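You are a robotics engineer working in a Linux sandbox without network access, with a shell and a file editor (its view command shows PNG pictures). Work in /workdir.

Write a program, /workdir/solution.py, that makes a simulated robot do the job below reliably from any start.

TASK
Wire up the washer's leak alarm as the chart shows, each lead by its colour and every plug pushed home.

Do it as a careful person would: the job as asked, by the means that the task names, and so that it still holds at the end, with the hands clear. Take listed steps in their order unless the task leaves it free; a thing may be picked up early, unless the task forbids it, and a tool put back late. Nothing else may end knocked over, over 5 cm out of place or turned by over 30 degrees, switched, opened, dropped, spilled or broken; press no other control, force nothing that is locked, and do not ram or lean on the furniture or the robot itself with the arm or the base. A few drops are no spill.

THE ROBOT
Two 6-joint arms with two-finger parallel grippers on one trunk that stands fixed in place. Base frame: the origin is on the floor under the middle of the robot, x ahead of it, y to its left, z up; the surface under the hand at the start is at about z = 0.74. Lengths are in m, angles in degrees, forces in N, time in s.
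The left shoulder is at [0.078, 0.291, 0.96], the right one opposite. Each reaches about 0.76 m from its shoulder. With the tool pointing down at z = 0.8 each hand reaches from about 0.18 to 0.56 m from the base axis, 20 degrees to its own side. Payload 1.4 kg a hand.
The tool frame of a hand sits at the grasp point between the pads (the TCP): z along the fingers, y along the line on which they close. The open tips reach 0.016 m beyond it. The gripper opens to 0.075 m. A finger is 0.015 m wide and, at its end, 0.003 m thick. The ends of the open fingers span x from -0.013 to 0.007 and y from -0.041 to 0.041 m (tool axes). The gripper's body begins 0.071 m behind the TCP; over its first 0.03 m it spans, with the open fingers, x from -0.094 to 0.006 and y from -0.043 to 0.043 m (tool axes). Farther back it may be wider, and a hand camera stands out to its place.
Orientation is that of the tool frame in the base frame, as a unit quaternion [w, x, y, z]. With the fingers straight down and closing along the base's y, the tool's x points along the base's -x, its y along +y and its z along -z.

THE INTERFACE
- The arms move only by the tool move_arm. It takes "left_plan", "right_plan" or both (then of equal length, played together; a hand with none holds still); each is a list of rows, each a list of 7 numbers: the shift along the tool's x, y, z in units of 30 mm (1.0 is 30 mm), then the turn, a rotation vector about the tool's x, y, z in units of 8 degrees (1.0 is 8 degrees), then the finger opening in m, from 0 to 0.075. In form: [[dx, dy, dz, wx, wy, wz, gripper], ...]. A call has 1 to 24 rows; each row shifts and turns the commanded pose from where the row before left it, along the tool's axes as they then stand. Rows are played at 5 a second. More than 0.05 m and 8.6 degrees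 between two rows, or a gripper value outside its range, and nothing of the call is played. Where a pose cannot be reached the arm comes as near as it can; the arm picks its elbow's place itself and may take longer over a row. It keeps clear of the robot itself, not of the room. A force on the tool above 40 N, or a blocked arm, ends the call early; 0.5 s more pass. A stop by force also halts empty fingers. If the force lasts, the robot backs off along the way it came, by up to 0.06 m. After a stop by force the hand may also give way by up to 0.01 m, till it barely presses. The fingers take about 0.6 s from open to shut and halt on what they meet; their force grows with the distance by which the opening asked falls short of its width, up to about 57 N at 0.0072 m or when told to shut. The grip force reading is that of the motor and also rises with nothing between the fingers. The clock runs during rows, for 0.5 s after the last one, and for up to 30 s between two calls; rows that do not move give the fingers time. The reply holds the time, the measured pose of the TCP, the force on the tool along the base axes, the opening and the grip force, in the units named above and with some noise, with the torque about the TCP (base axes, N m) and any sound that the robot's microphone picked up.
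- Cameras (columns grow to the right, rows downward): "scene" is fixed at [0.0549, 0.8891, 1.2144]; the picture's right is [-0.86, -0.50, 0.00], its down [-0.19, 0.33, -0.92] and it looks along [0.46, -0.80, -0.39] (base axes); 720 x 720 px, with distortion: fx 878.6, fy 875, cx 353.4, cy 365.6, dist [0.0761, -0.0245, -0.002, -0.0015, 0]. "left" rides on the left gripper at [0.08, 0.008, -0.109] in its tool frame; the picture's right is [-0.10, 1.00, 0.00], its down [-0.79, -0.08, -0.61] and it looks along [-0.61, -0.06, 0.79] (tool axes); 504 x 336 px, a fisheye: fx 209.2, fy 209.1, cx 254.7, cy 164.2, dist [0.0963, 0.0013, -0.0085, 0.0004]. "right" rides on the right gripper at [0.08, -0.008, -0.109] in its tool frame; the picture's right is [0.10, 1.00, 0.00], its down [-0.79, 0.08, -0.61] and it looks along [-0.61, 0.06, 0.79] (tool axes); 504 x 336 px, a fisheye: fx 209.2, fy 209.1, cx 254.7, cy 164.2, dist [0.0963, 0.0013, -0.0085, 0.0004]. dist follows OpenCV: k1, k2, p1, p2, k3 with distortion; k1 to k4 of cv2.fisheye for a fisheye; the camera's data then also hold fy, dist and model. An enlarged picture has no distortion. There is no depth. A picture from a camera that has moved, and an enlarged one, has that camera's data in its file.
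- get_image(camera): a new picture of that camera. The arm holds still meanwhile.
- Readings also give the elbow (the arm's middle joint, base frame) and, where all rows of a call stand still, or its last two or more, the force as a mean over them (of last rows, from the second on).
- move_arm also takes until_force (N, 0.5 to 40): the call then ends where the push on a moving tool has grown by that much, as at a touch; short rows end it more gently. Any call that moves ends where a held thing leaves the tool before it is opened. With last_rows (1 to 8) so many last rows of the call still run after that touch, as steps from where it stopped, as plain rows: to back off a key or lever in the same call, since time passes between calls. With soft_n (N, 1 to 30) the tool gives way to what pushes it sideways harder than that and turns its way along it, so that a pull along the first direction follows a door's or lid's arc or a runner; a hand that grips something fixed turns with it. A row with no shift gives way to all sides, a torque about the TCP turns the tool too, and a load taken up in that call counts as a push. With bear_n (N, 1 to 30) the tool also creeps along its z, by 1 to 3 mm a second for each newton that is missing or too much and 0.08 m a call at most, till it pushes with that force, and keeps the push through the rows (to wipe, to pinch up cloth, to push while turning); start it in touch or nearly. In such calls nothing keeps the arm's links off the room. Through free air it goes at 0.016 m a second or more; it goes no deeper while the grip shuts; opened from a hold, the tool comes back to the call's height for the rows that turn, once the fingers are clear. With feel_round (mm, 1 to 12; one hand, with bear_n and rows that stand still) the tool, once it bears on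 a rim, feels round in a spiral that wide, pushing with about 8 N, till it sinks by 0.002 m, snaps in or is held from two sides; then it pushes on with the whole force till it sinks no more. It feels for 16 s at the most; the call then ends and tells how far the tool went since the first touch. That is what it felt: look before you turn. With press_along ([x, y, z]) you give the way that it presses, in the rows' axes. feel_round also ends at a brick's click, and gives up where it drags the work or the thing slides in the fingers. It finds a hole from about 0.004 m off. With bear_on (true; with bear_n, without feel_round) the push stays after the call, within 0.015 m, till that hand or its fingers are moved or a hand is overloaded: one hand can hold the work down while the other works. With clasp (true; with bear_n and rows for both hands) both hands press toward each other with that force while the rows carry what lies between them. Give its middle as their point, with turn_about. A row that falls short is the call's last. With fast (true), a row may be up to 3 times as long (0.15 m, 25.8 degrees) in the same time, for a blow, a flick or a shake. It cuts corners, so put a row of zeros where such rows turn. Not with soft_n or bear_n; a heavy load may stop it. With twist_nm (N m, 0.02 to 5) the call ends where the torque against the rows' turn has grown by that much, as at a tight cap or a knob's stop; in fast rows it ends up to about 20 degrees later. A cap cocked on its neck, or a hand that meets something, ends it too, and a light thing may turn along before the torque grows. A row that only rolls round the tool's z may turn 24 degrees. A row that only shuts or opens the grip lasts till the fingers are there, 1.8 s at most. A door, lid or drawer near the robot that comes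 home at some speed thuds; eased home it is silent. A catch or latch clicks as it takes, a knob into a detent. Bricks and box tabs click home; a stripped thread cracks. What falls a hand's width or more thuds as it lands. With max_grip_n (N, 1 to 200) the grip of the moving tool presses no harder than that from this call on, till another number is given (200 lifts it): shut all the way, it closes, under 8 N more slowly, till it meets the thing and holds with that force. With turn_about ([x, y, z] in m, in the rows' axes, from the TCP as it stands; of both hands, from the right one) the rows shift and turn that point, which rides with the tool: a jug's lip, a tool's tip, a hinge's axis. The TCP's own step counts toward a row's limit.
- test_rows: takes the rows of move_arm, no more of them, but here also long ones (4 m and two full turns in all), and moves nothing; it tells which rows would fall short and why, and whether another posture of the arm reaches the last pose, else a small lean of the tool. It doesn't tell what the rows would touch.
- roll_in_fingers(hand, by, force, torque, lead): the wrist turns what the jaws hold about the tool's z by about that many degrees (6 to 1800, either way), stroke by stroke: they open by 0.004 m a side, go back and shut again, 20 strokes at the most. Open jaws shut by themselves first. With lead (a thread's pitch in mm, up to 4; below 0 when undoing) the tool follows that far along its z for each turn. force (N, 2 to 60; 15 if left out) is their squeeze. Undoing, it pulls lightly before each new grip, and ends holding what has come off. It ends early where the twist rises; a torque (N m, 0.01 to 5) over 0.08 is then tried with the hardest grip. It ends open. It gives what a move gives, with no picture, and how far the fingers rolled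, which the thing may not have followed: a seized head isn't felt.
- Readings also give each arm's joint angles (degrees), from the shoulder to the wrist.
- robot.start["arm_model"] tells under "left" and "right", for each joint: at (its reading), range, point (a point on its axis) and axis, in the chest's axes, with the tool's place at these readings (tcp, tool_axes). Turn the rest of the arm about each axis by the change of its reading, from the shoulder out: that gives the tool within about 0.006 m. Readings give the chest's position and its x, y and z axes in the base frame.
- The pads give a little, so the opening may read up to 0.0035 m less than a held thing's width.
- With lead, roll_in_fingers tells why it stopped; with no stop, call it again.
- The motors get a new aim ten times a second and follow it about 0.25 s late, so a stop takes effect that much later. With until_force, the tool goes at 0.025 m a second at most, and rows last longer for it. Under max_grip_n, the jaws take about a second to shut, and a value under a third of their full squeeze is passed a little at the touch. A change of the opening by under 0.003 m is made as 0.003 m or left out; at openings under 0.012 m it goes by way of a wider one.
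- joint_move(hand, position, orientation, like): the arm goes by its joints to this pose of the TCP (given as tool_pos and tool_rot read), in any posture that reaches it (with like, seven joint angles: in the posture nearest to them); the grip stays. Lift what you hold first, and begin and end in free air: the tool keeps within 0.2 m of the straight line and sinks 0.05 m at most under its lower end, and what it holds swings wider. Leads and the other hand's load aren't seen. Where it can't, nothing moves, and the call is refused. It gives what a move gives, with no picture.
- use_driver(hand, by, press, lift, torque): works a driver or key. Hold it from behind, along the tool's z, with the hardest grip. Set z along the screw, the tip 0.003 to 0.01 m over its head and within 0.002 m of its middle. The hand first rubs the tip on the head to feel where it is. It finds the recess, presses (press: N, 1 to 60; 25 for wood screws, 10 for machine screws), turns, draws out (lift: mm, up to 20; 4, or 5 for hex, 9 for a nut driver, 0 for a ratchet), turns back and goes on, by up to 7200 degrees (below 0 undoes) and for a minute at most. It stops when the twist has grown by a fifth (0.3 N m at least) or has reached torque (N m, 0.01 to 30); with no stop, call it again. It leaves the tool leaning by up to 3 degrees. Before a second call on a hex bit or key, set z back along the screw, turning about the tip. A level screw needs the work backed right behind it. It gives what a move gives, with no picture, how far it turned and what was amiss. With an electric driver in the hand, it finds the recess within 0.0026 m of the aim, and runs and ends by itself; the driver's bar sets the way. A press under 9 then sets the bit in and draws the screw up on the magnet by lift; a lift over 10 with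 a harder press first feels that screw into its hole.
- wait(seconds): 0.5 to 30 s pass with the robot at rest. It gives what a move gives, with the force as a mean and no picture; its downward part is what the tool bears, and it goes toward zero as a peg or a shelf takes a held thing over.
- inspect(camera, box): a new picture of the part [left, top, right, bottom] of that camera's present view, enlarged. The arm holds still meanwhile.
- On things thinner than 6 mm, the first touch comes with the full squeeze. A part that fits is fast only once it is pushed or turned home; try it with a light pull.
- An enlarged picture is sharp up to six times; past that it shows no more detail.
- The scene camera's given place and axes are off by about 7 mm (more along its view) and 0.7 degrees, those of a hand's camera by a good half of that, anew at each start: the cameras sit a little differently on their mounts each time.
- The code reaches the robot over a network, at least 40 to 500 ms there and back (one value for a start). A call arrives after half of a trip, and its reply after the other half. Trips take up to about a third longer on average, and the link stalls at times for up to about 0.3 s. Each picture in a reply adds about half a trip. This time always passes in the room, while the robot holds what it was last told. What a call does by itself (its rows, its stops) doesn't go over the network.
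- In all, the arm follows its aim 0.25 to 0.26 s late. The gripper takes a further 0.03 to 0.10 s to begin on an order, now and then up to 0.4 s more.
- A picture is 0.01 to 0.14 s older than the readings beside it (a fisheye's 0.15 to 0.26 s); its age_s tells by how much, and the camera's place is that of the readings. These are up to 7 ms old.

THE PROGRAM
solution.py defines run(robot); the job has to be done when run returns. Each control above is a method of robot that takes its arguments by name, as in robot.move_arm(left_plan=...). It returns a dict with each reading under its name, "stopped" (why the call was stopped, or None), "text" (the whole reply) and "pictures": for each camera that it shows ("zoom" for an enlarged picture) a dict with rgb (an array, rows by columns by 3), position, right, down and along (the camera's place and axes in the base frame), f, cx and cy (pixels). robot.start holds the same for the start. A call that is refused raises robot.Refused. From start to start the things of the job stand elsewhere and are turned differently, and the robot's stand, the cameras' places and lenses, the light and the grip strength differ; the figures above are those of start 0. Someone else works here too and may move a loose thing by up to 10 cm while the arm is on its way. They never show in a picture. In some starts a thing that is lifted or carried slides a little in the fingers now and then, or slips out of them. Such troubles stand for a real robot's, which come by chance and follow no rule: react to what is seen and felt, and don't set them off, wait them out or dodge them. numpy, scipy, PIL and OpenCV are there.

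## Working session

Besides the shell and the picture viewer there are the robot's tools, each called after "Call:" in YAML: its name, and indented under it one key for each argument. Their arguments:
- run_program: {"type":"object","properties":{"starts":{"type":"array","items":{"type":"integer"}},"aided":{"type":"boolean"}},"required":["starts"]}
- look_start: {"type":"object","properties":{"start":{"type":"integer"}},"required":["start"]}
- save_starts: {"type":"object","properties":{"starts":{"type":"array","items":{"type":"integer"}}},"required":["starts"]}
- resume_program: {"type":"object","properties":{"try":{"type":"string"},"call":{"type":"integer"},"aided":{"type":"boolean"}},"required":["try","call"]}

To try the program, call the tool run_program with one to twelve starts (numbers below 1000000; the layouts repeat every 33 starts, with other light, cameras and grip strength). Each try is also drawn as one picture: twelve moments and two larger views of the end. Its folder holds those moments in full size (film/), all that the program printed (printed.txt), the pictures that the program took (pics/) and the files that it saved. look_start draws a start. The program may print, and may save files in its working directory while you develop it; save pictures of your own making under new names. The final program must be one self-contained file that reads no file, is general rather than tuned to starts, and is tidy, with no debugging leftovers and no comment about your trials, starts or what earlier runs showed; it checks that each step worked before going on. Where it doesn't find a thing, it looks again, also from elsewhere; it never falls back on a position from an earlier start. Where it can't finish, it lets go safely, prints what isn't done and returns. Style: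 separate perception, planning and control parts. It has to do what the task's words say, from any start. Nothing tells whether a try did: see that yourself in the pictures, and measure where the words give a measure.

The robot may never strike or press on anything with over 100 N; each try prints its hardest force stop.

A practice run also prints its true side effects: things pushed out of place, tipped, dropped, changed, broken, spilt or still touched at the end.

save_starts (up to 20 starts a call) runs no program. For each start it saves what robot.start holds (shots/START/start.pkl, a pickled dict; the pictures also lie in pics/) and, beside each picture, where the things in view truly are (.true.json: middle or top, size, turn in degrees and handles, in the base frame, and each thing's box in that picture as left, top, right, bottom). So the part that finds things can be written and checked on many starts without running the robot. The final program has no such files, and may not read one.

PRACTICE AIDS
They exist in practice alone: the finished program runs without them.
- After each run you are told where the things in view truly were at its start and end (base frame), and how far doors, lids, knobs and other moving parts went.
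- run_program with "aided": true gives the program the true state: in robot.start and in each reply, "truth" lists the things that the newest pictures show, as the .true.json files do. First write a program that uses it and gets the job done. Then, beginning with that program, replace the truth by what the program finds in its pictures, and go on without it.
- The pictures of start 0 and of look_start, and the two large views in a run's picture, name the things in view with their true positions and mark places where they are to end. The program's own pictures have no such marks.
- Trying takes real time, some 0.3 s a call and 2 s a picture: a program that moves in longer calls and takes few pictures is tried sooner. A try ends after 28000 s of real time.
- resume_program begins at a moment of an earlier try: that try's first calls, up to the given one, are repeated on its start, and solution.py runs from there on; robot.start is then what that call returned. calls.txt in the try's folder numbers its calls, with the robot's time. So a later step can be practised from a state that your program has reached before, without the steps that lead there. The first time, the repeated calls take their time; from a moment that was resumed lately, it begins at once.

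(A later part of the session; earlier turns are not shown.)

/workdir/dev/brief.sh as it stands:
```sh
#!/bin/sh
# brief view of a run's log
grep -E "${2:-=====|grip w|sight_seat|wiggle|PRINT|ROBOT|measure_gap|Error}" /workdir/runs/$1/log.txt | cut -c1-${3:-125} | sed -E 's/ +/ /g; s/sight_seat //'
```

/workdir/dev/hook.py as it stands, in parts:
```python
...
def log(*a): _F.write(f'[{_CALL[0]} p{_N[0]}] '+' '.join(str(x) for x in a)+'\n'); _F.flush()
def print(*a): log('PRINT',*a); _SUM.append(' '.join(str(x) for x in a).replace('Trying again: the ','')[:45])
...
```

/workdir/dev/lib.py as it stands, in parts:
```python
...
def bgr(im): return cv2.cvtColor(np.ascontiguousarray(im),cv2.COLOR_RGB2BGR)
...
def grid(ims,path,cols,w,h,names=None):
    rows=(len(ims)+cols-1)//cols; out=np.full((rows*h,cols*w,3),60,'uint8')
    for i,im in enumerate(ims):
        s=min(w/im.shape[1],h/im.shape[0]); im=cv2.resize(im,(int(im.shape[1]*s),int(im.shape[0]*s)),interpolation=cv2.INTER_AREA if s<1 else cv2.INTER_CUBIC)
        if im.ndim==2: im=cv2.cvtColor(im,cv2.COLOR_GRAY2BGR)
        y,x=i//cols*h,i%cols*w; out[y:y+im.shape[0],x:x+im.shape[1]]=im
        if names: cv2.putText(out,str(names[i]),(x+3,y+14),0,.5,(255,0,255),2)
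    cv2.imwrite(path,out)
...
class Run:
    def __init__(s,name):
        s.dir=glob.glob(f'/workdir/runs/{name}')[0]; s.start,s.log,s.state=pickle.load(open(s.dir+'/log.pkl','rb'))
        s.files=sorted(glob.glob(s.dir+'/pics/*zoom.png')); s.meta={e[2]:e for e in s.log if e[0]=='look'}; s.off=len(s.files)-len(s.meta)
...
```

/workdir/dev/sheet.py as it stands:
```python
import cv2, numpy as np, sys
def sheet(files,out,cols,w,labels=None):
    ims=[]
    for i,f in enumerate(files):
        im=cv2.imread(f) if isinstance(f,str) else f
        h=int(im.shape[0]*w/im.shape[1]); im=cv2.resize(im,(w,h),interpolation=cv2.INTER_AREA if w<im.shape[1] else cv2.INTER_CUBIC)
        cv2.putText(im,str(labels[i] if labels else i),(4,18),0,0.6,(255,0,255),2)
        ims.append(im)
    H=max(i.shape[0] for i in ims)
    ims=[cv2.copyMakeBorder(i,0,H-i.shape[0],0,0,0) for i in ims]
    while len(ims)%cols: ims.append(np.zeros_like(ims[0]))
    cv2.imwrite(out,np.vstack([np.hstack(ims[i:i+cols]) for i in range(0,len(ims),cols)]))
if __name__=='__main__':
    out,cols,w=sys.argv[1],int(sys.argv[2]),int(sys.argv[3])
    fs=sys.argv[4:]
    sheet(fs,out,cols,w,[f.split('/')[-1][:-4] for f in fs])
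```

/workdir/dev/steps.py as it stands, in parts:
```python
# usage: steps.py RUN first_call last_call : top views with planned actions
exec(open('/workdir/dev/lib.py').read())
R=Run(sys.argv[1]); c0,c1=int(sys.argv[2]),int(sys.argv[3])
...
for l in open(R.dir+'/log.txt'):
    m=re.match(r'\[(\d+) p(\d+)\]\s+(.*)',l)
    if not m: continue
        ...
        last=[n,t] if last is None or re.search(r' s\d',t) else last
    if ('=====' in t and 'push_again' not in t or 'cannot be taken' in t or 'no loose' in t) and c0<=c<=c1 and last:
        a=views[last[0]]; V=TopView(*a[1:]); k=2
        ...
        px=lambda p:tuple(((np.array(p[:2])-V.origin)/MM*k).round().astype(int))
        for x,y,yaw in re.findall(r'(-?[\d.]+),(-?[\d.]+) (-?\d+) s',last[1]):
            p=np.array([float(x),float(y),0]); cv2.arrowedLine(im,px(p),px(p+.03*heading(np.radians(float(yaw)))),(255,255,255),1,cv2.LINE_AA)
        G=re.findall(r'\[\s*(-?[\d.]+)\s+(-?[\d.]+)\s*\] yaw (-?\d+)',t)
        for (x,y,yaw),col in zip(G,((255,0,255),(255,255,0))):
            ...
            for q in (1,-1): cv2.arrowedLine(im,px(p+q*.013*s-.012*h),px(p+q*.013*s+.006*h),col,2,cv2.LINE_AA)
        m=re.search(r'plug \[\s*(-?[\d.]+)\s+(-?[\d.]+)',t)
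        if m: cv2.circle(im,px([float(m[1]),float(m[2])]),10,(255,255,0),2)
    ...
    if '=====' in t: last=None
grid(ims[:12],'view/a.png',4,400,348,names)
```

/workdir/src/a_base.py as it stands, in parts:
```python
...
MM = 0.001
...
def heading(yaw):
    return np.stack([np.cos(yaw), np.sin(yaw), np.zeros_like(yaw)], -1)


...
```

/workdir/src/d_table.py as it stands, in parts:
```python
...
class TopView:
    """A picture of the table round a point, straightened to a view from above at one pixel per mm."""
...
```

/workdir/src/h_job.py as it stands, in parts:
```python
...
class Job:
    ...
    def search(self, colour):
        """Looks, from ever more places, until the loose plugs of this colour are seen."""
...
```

```bash
cd /workdir; awk -F'[[ ]' '$2>=498 && $2<=530' runs/037_start4/log.txt | grep -vE 'locate_face|fit_held' | cut -c1-170 | sed -E 's/ +/ /g' | head -14; cat > dev/act.py <<'EOF'
# usage: act.py RUN:call ... : top views with planned actions, from several runs
exec(open('/workdir/dev/lib.py').read())
ims=[];names=[]
for spec in sys.argv[1:]:
    run,calls=spec.split(':'); calls=[int(c) for c in calls.split(',')]
    R=Run(run.replace('_','_start')); views={n:a for n,a,_ in R.calls('__init__') if a[3]>.1}; last=None
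    for l in open(R.dir+'/log.txt'):
        m=re.match(r'\[(\d+) p(\d+)\]\s+(.*)',l)
        if not m: continue
        c,n,t=int(m[1]),int(m[2]),m[3]
        if t.startswith('survey'): last=[n,t] if last is None or re.search(r' s\d',t) else last
        if ('=====' in t and 'push_again' not in t or 'cannot be taken' in t or 'no loose' in t) and c in calls and last:
            a=views[last[0]]; V=TopView(*a[1:]); k=2
            im=bgr((V.rgb*(.45+.55*V.shown[...,None])).astype('uint8')); im=cv2.resize(im,None,fx=k,fy=k)
            px=lambda p:tuple(((np.array(p[:2])-V.origin)/MM*k).round().astype(int))
            for x,y,yaw in re.findall(r'(-?[\d.]+),(-?[\d.]+) (-?\d+) s',last[1]):
                p=np.array([float(x),float(y),0]); cv2.arrowedLine(im,px(p),px(p+.03*heading(np.radians(float(yaw)))),(255,255,255),1,cv2.LINE_AA)
            G=re.findall(r'\[\s*(-?[\d.]+)\s+(-?[\d.]+)\s*\] yaw (-?\d+)',t)
            for (x,y,yaw),col in zip(G,((255,0,255),(255,255,0))):
                p=np.array([float(x),float(y),0]); h=heading(np.radians(float(yaw))); s=heading(np.radians(float(yaw)+90))
                for q in (1,-1): cv2.arrowedLine(im,px(p+q*.013*s-.012*h),px(p+q*.013*s+.006*h),col,2,cv2.LINE_AA)
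            m=re.search(r'plug \[\s*(-?[\d.]+)\s+(-?[\d.]+)',t)
            if m: cv2.circle(im,px([float(m[1]),float(m[2])]),10,(255,255,0),2)
            im=np.ascontiguousarray(im.transpose(1,0,2)[::-1,::-1])[100:-160,80:-80]
            ims.append(im); names.append(f'{run} {c} p{last[0]} '+' '.join(t.replace('=====','').split()[:3]))
        if '=====' in t: last=None
grid(ims[:12],'view/a.png',4,400,348,names)
EOF
dev/brief.sh 037_start9 '=====' 130 | tail -16; dev/brief.sh 037_start5 '=====' 130 | tail -8
```

```text
[498 p187] measure_gap -0.6
[500 p188] survey [0.42 0.16] 
[502 p189] survey [0.38 0.11] 
[504 p190] survey [0.38 0.24] 
[507 p191] survey [ 0.38 -0.02] gre 0.499,0.176 -60 s1.05 c0.26
[507 p191] PRINT Trying again: the green lead cannot be taken
[510 p192] survey [0.47 0.18] 
[512 p193] survey [0.38 0.24] 
[514 p194] survey [0.38 0.11] 
[517 p195] survey [ 0.38 -0.02] gre 0.501,0.172 -60 s1.02 c0.28
[517 p195] PRINT Trying again: the green lead cannot be taken
[520 p196] survey [0.47 0.17] 
[522 p197] survey [0.38 0.24] 
[524 p198] survey [0.38 0.11] 
[258 p92] connect ===== blue -> controller cold left [0.43 0.192] yaw -28 tilt 30 behind 0.000
[287 p103] connect ===== green -> controller sensor left [0.486 0.07 ] yaw 0 tilt 30 behind 0.000
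[332 p119] shift ===== green left [0.434 0.17 ] yaw -4 tilt 15 behind 0.040 TO [0.418 0.053] yaw -4 plug [0.46 0.05]
[351 p123] shift ===== green left [0.421 0.061] yaw -72 tilt 15 behind 0.040 TO [ 0.418 -0.045] yaw -12 plug [ 0.46 -0.05]
[372 p127] shift ===== green left [0.438 0.028] yaw -72 tilt 15 behind 0.050 TO [ 0.409 -0.059] yaw -12 plug [ 0.46 -0.07]
[389 p130] shift ===== green left [0.436 0.024] yaw -73 tilt 15 behind 0.060 TO [ 0.401 -0.071] yaw -13 plug [ 0.46 -0.09]
[406 p133] shift ===== green left [ 0.446 -0.028] yaw -88 tilt 15 behind 0.000 TO [ 0.398 -0.052] yaw 2 plug [ 0.4 -0.05]
[429 p137] shift ===== green left [0.406 0.024] yaw -86 tilt 15 behind 0.060 TO [ 0.402 -0.008] yaw -26 plug [ 0.46 -0.03]
[446 p140] shift ===== green left [0.426 0.049] yaw -58 tilt 15 behind 0.060 TO [ 0.398 -0.054] yaw 2 plug [ 0.46 -0.05]
[463 p143] shift ===== green right [0.347 0.123] yaw 59 tilt 15 behind 0.180 TO [ 0.269 -0.195] yaw 53 plug [ 0.38 -0.05]
[481 p146] shift ===== green left [ 0.422 -0.072] yaw -77 tilt 15 behind 0.060 TO [ 0.402 -0.029] yaw -17 plug [ 0.46 -0.05]
[499 p149] shift ===== green left [ 0.416 -0.027] yaw -34 tilt 15 behind 0.050 TO [ 0.412 -0.072] yaw -34 plug [ 0.46 -0.09]
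[516 p152] shift ===== green right [ 0.433 -0.065] yaw -40 tilt 15 behind 0.040 TO [ 0.418 -0.127] yaw -10 plug [ 0.46 -0.13]
[532 p155] shift ===== green left [ 0.402 -0.096] yaw -67 tilt 15 behind 0.060 TO [ 0.402 -0.07 ] yaw -37 plug [ 0.46 -0.09]
[551 p158] shift ===== green left [ 0.391 -0.043] yaw -65 tilt 15 behind 0.080 TO [ 0.302 -0.137] yaw 4 plug [ 0.38 -0.11]
[568 p161] shift ===== green right [ 0.357 -0.089] yaw -4 tilt 15 behind 0.040 TO [ 0.418 -0.117] yaw -4 plug [ 0.46 -0.11]
[459 p161] shift ===== red left [0.373 0.174] yaw -28 tilt 15 behind 0.000 TO [0.407 0.117] yaw 2 plug [0.41 0.12]
[474 p164] connect ===== red -> controller hot left [0.405 0.148] yaw -16 tilt 30 behind 0.000
[509 p177] connect ===== black -> battery right [ 0.505 -0.406] yaw -24 tilt 30 behind 0.000
[576 p210] push_again ===== black battery
[599 p220] shift ===== black left [ 0.396 -0.178] yaw -68 tilt 30 behind 0.040 TO [ 0.365 -0.058] yaw -8 plug [ 0.4 -0.06]
[626 p226] shift ===== black left [ 0.409 -0.094] yaw -78 tilt 15 behind 0.100 TO [ 0.261 -0.087] yaw -34 plug [ 0.34 -0.14]
[646 p229] shift ===== black right [ 0.384 -0.078] yaw -36 tilt 15 behind 0.070 TO [ 0.279 -0.19 ] yaw 23 plug [ 0.34 -0.16]
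[662 p232] connect ===== black -> controller power left [ 0.423 -0.091] yaw 8 tilt 30 behind 0.000
```

```bash
cd /workdir; python dev/act.py 037_4:456,507 037_9:287,332,351,372,463 037_5:599,626,646 037_8:371,419
```

```text
(no output)
```

View /workdir/view/a.png

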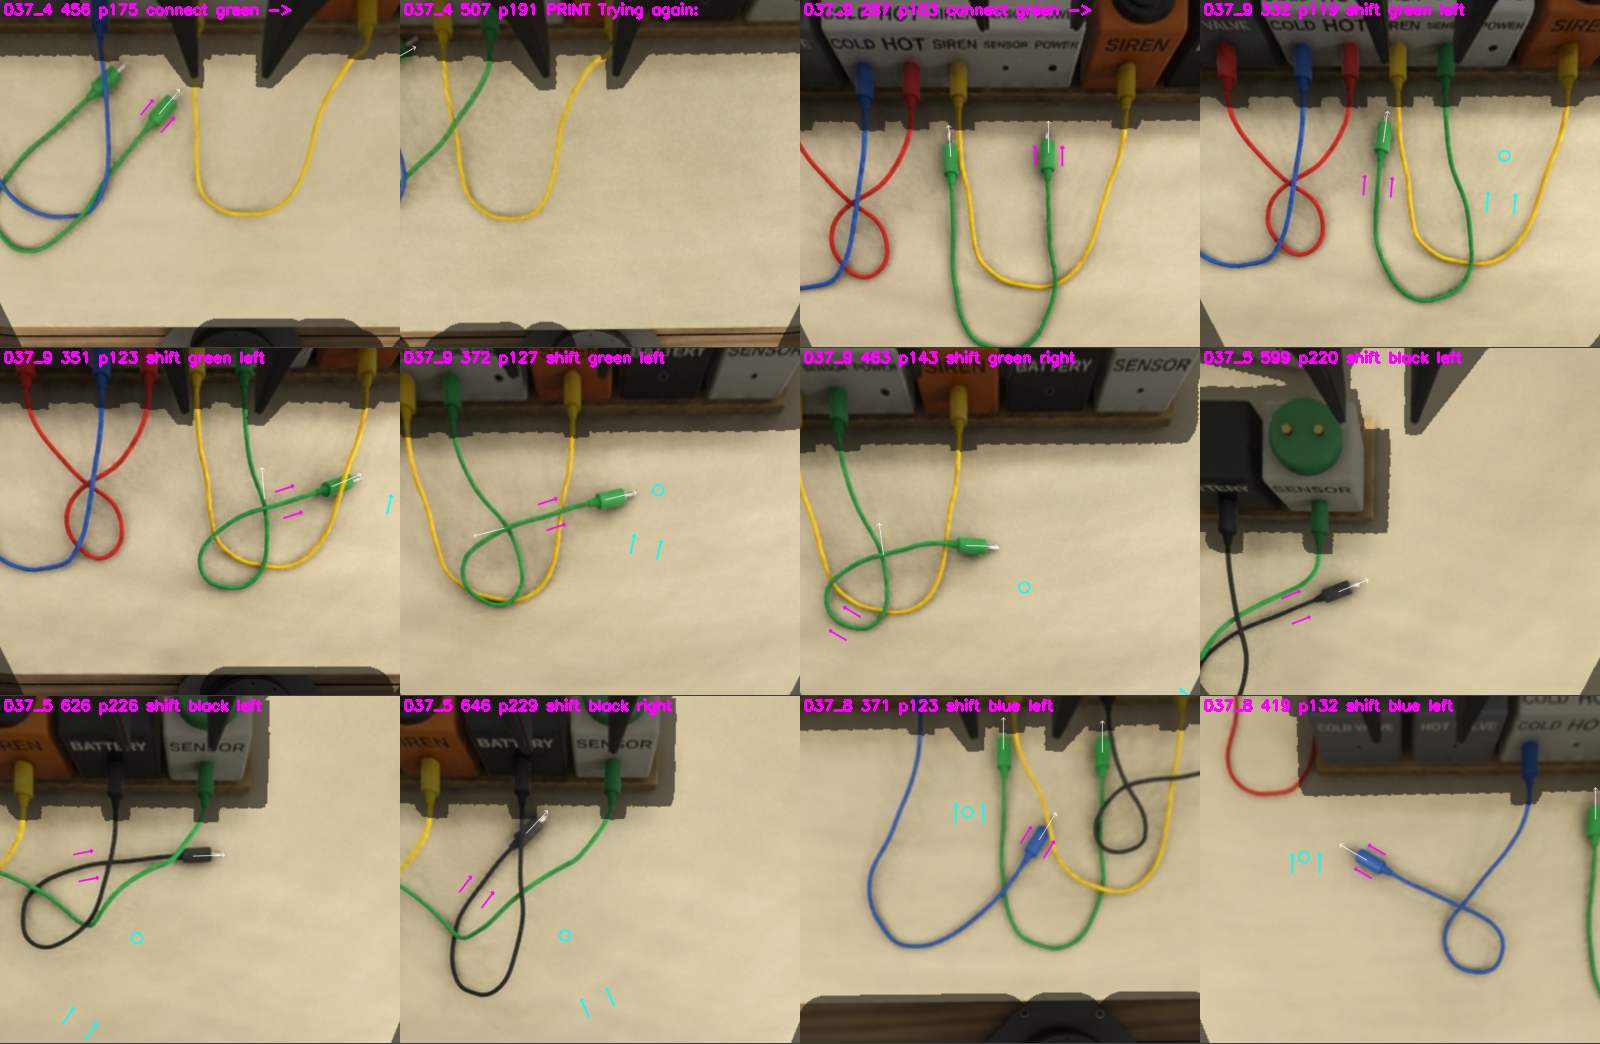

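```bash
cd /workdir; cat > dev/t23.py <<'EOF'
import re,glob,sys,numpy as np
rows=[]
for d in sorted(sum([glob.glob('runs/'+a) for a in sys.argv[1:]],[])):
    L=open(d+'/log.txt').read().split('\n')
    Ts=[float(m[1]) for l in L if (m:=re.search(r'TRUE \[([\d.]+), [-\d.]+, 0\.7[78]',l))]
    home=.524 if np.median(Ts)>.485 else .474
    cur=None
    for l in L:
        if '=====' in l:
            cur=dict(col=re.search(r'===== (\w+)',l)[1],grips=0,errs=[],dz=[],mv=None,run=d[-7:]) if 'connect' in l else None
        if cur is None: continue
        if m:=re.search(r'grip w (\S+) z (\S+)',l): cur['grips']+=1; cur['z']=float(m[2])
        if m:=re.search(r'TRUE \[([\d.]+), ([-\d.]+), ([\d.]+)\] yaw \S+ tilt (\S+)',l):
            T=[float(v) for v in m.groups()]
            if cur['mv'] is None: cur['T0']=T
        if m:=re.search(r'hold .*moved \[\s*(\S+).*setback (\S+)',l):
            if cur['mv'] is None: cur['mv'],cur['sb']=float(m[1]),float(m[2])
        if m:=re.search(r'sight_seat front \[\s*(\S+)\s+(\S+)\s+(\S+?)\s*\] tip \[\s*(\S+)\s+(\S+?)\s*\]',l):
            cur['errs'].append((home-(.002 if cur['col']=='black' else 0)-T[0])*1000+float(m[1]))
            cur['dz'].append((T[2]-.778)*1000+ (90-T[3])*-.44-float(m[5]))
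        if 'wiggle' in l:
            rows.append((cur['run'],cur['col'],cur['grips'],cur['mv'],cur['sb'],np.mean(cur['errs']),np.mean(cur['dz']),cur['z'],cur['T0'][2],cur['T0'][3])); cur=None
A=np.array([r[2:] for r in rows],float); one=A[:,0]==1
print(len(A),one.sum()); a=np.polyfit(A[one,1],A[one,3],1); print('err=',a,'res',np.std(A[one,3]-np.polyval(a,A[one,1])),'raw',A[one,3].mean(),A[one,3].std())
print('dz vs err',np.polyfit(A[:,3],A[:,4],1),np.std(A[:,4]-np.polyval(np.polyfit(A[:,3],A[:,4],1),A[:,3])),A[:,4].std())
print('true setback',np.percentile(A[one,2]-A[one,3],[0,10,50,90,100]),np.percentile(A[~one,2]-A[~one,3],[0,10,50,90,100]))
for r in rows:
    if abs(r[5])>3.5: print(r[0],r[1],np.round(r[2:],3))
EOF
python dev/t23.py '036_start[125]' '037*'
```

```text
95 50
err= [0.41471939 1.22024226] res 2.118180869117849 raw 1.3073333333333317 2.2736721643876336
dz vs err [0.23647012 0.66673899] 0.9092566796527283 1.1689816704683804
true setback [ 3.26666667  5.48        9.33333333 12.17       17.9       ] [ 1.5    2.89   6.25   9.34  17.775]
_start1 yellow [ 3.     8.6   16.9    3.767  3.393 21.4    0.747 90.   ]
_start2 green [ 3.    -7.4    5.6   -7.2   -0.52  18.1    0.747 90.   ]
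_start5 blue [ 2.    -2.2    7.4    4.275  2.63  18.7    0.747 90.   ]
_start0 yellow [ 1.     3.1   13.2    3.65   3.24  19.9    0.747 90.   ]
_start0 blue [ 1.     2.8   11.3    5.8    3.19  16.3    0.747 90.   ]
_start3 blue [ 1.     3.8   12.8    6.2    2.73  17.5    0.748 85.   ]
_start4 blue [ 1.    -0.1    9.     4.567  0.653 17.6    0.747 88.   ]
_start4 yellow [ 1.     0.    11.    -6.9   -2.41  22.3    0.747 90.   ]
_start5 blue [ 2.    -2.8    6.5    4.633  2.647 19.4    0.747 90.   ]
_start5 red [ 2.    -1.6    7.8    3.6    1.25  19.2    0.747 90.   ]
_start7 yellow [ 2.     7.2   16.9   10.9    3.6   17.6    0.749 80.   ]
_start7 blue [ 1.     0.9   11.1    3.7    1.95  16.7    0.747 90.   ]
_start7 blue [ 1.    -0.1    8.1    4.833  2.467 16.7    0.747 90.   ]
_start7 red [ 3.     2.7    7.8    6.2    3.56  18.7    0.747 91.   ]
_start7 red [ 3.    -1.1    5.8    4.3    1.57  15.9    0.747 90.   ]
_start7 red [ 1.     4.4    9.5    4.2    2.07  15.5    0.747 90.   ]
_start7 red [ 1.     1.2   10.5    4.125  1.81  16.     0.747 90.   ]
_start7 red [ 3.    12.4   19.    16.25   2.24  16.4    0.749 76.   ]
_start9 red [ 1.     0.5   10.8    3.65   0.7   17.3    0.747 90.   ]
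_start9 blue [ 2.    -1.2    7.5    4.55   1.27  17.2    0.747 90.   ]
```

```bash
cd /workdir; grep -h -B0 "robot's body" runs/03[3-7]*/log.txt | cut -c1-260 | sed -E 's/out of reach, approached as far as the arm can//' | head; for s in 0:308 0:522 3:332 5:406 9:562 8:476; do r=${s%:*}; c=${s#*:}; awk -F'[[ ]' -v c=$c '$2<=c' runs/037_start$r/log.txt | grep ===== | tail -1 | cut -c1-150; done; grep -o '"name": "[^"]*"' shots/0/pics/*scene.true.json | sort | uniq -c | head -30
```

```text
[308 p110]   ROBOT move_arm  ["left hand : row 3 (row 3: the arm would meet the robot's body; short by 0.005 m and 0.0 degrees)"]
--
[522 p150]   ROBOT move_arm  ["left hand : row 3 (row 3: the arm would meet the robot's body; short by 0.006 m and 0.0 degrees)"]
--
[332 p112]   ROBOT move_arm  ["left hand : row 4 (row 4: the arm would meet the robot's body; short by 0.007 m and 0.0 degrees)"]
--
[406 p150]   ROBOT move_arm  ["left hand : row 3 (row 3: the arm would meet the robot's body; short by 0.005 m and 0.0 degrees)"]
--
[476 p143]   ROBOT move_arm  ["left hand : row 4 (row 4: the arm would meet the robot's body; short by 0.009 m and 0.0 degrees)"]
--
[299 p108] shift ===== blue left [0.332 0.304] yaw 14 tilt 15 behind 0.180 TO [0.205 0.094] yaw 18  plug [0.38 0.15]
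[511 p148] shift ===== blue left [0.369 0.217] yaw -78 tilt 15 behind 0.070 TO [0.29  0.128] yaw -10  plug [0.36 0.15]
[321 p110] shift ===== green left [0.378 0.299] yaw -74 tilt 15 behind 0.120 TO [0.22  0.129] yaw -5  plug [0.33 0.17]
[394 p148] shift ===== red left [0.381 0.24 ] yaw 55 tilt 15 behind 0.140 TO [0.233 0.406] yaw -12  plug [0.37 0.38]
[551 p158] shift ===== green left [ 0.391 -0.043] yaw -65 tilt 15 behind 0.080 TO [ 0.302 -0.137] yaw 4  plug [ 0.38 -0.11]
[465 p141] shift ===== blue left [0.395 0.281] yaw 66 tilt 15 behind 0.100 TO [0.281 0.334] yaw 13  plug [0.38 0.36]
      1 "name": "black lead"
      2 "name": "black plug"
      1 "name": "blue lead"
      2 "name": "blue plug"
      1 "name": "green lead"
      2 "name": "green plug"
      1 "name": "red lead"
      2 "name": "red plug"
      1 "name": "yellow lead"
      2 "name": "yellow plug"
```

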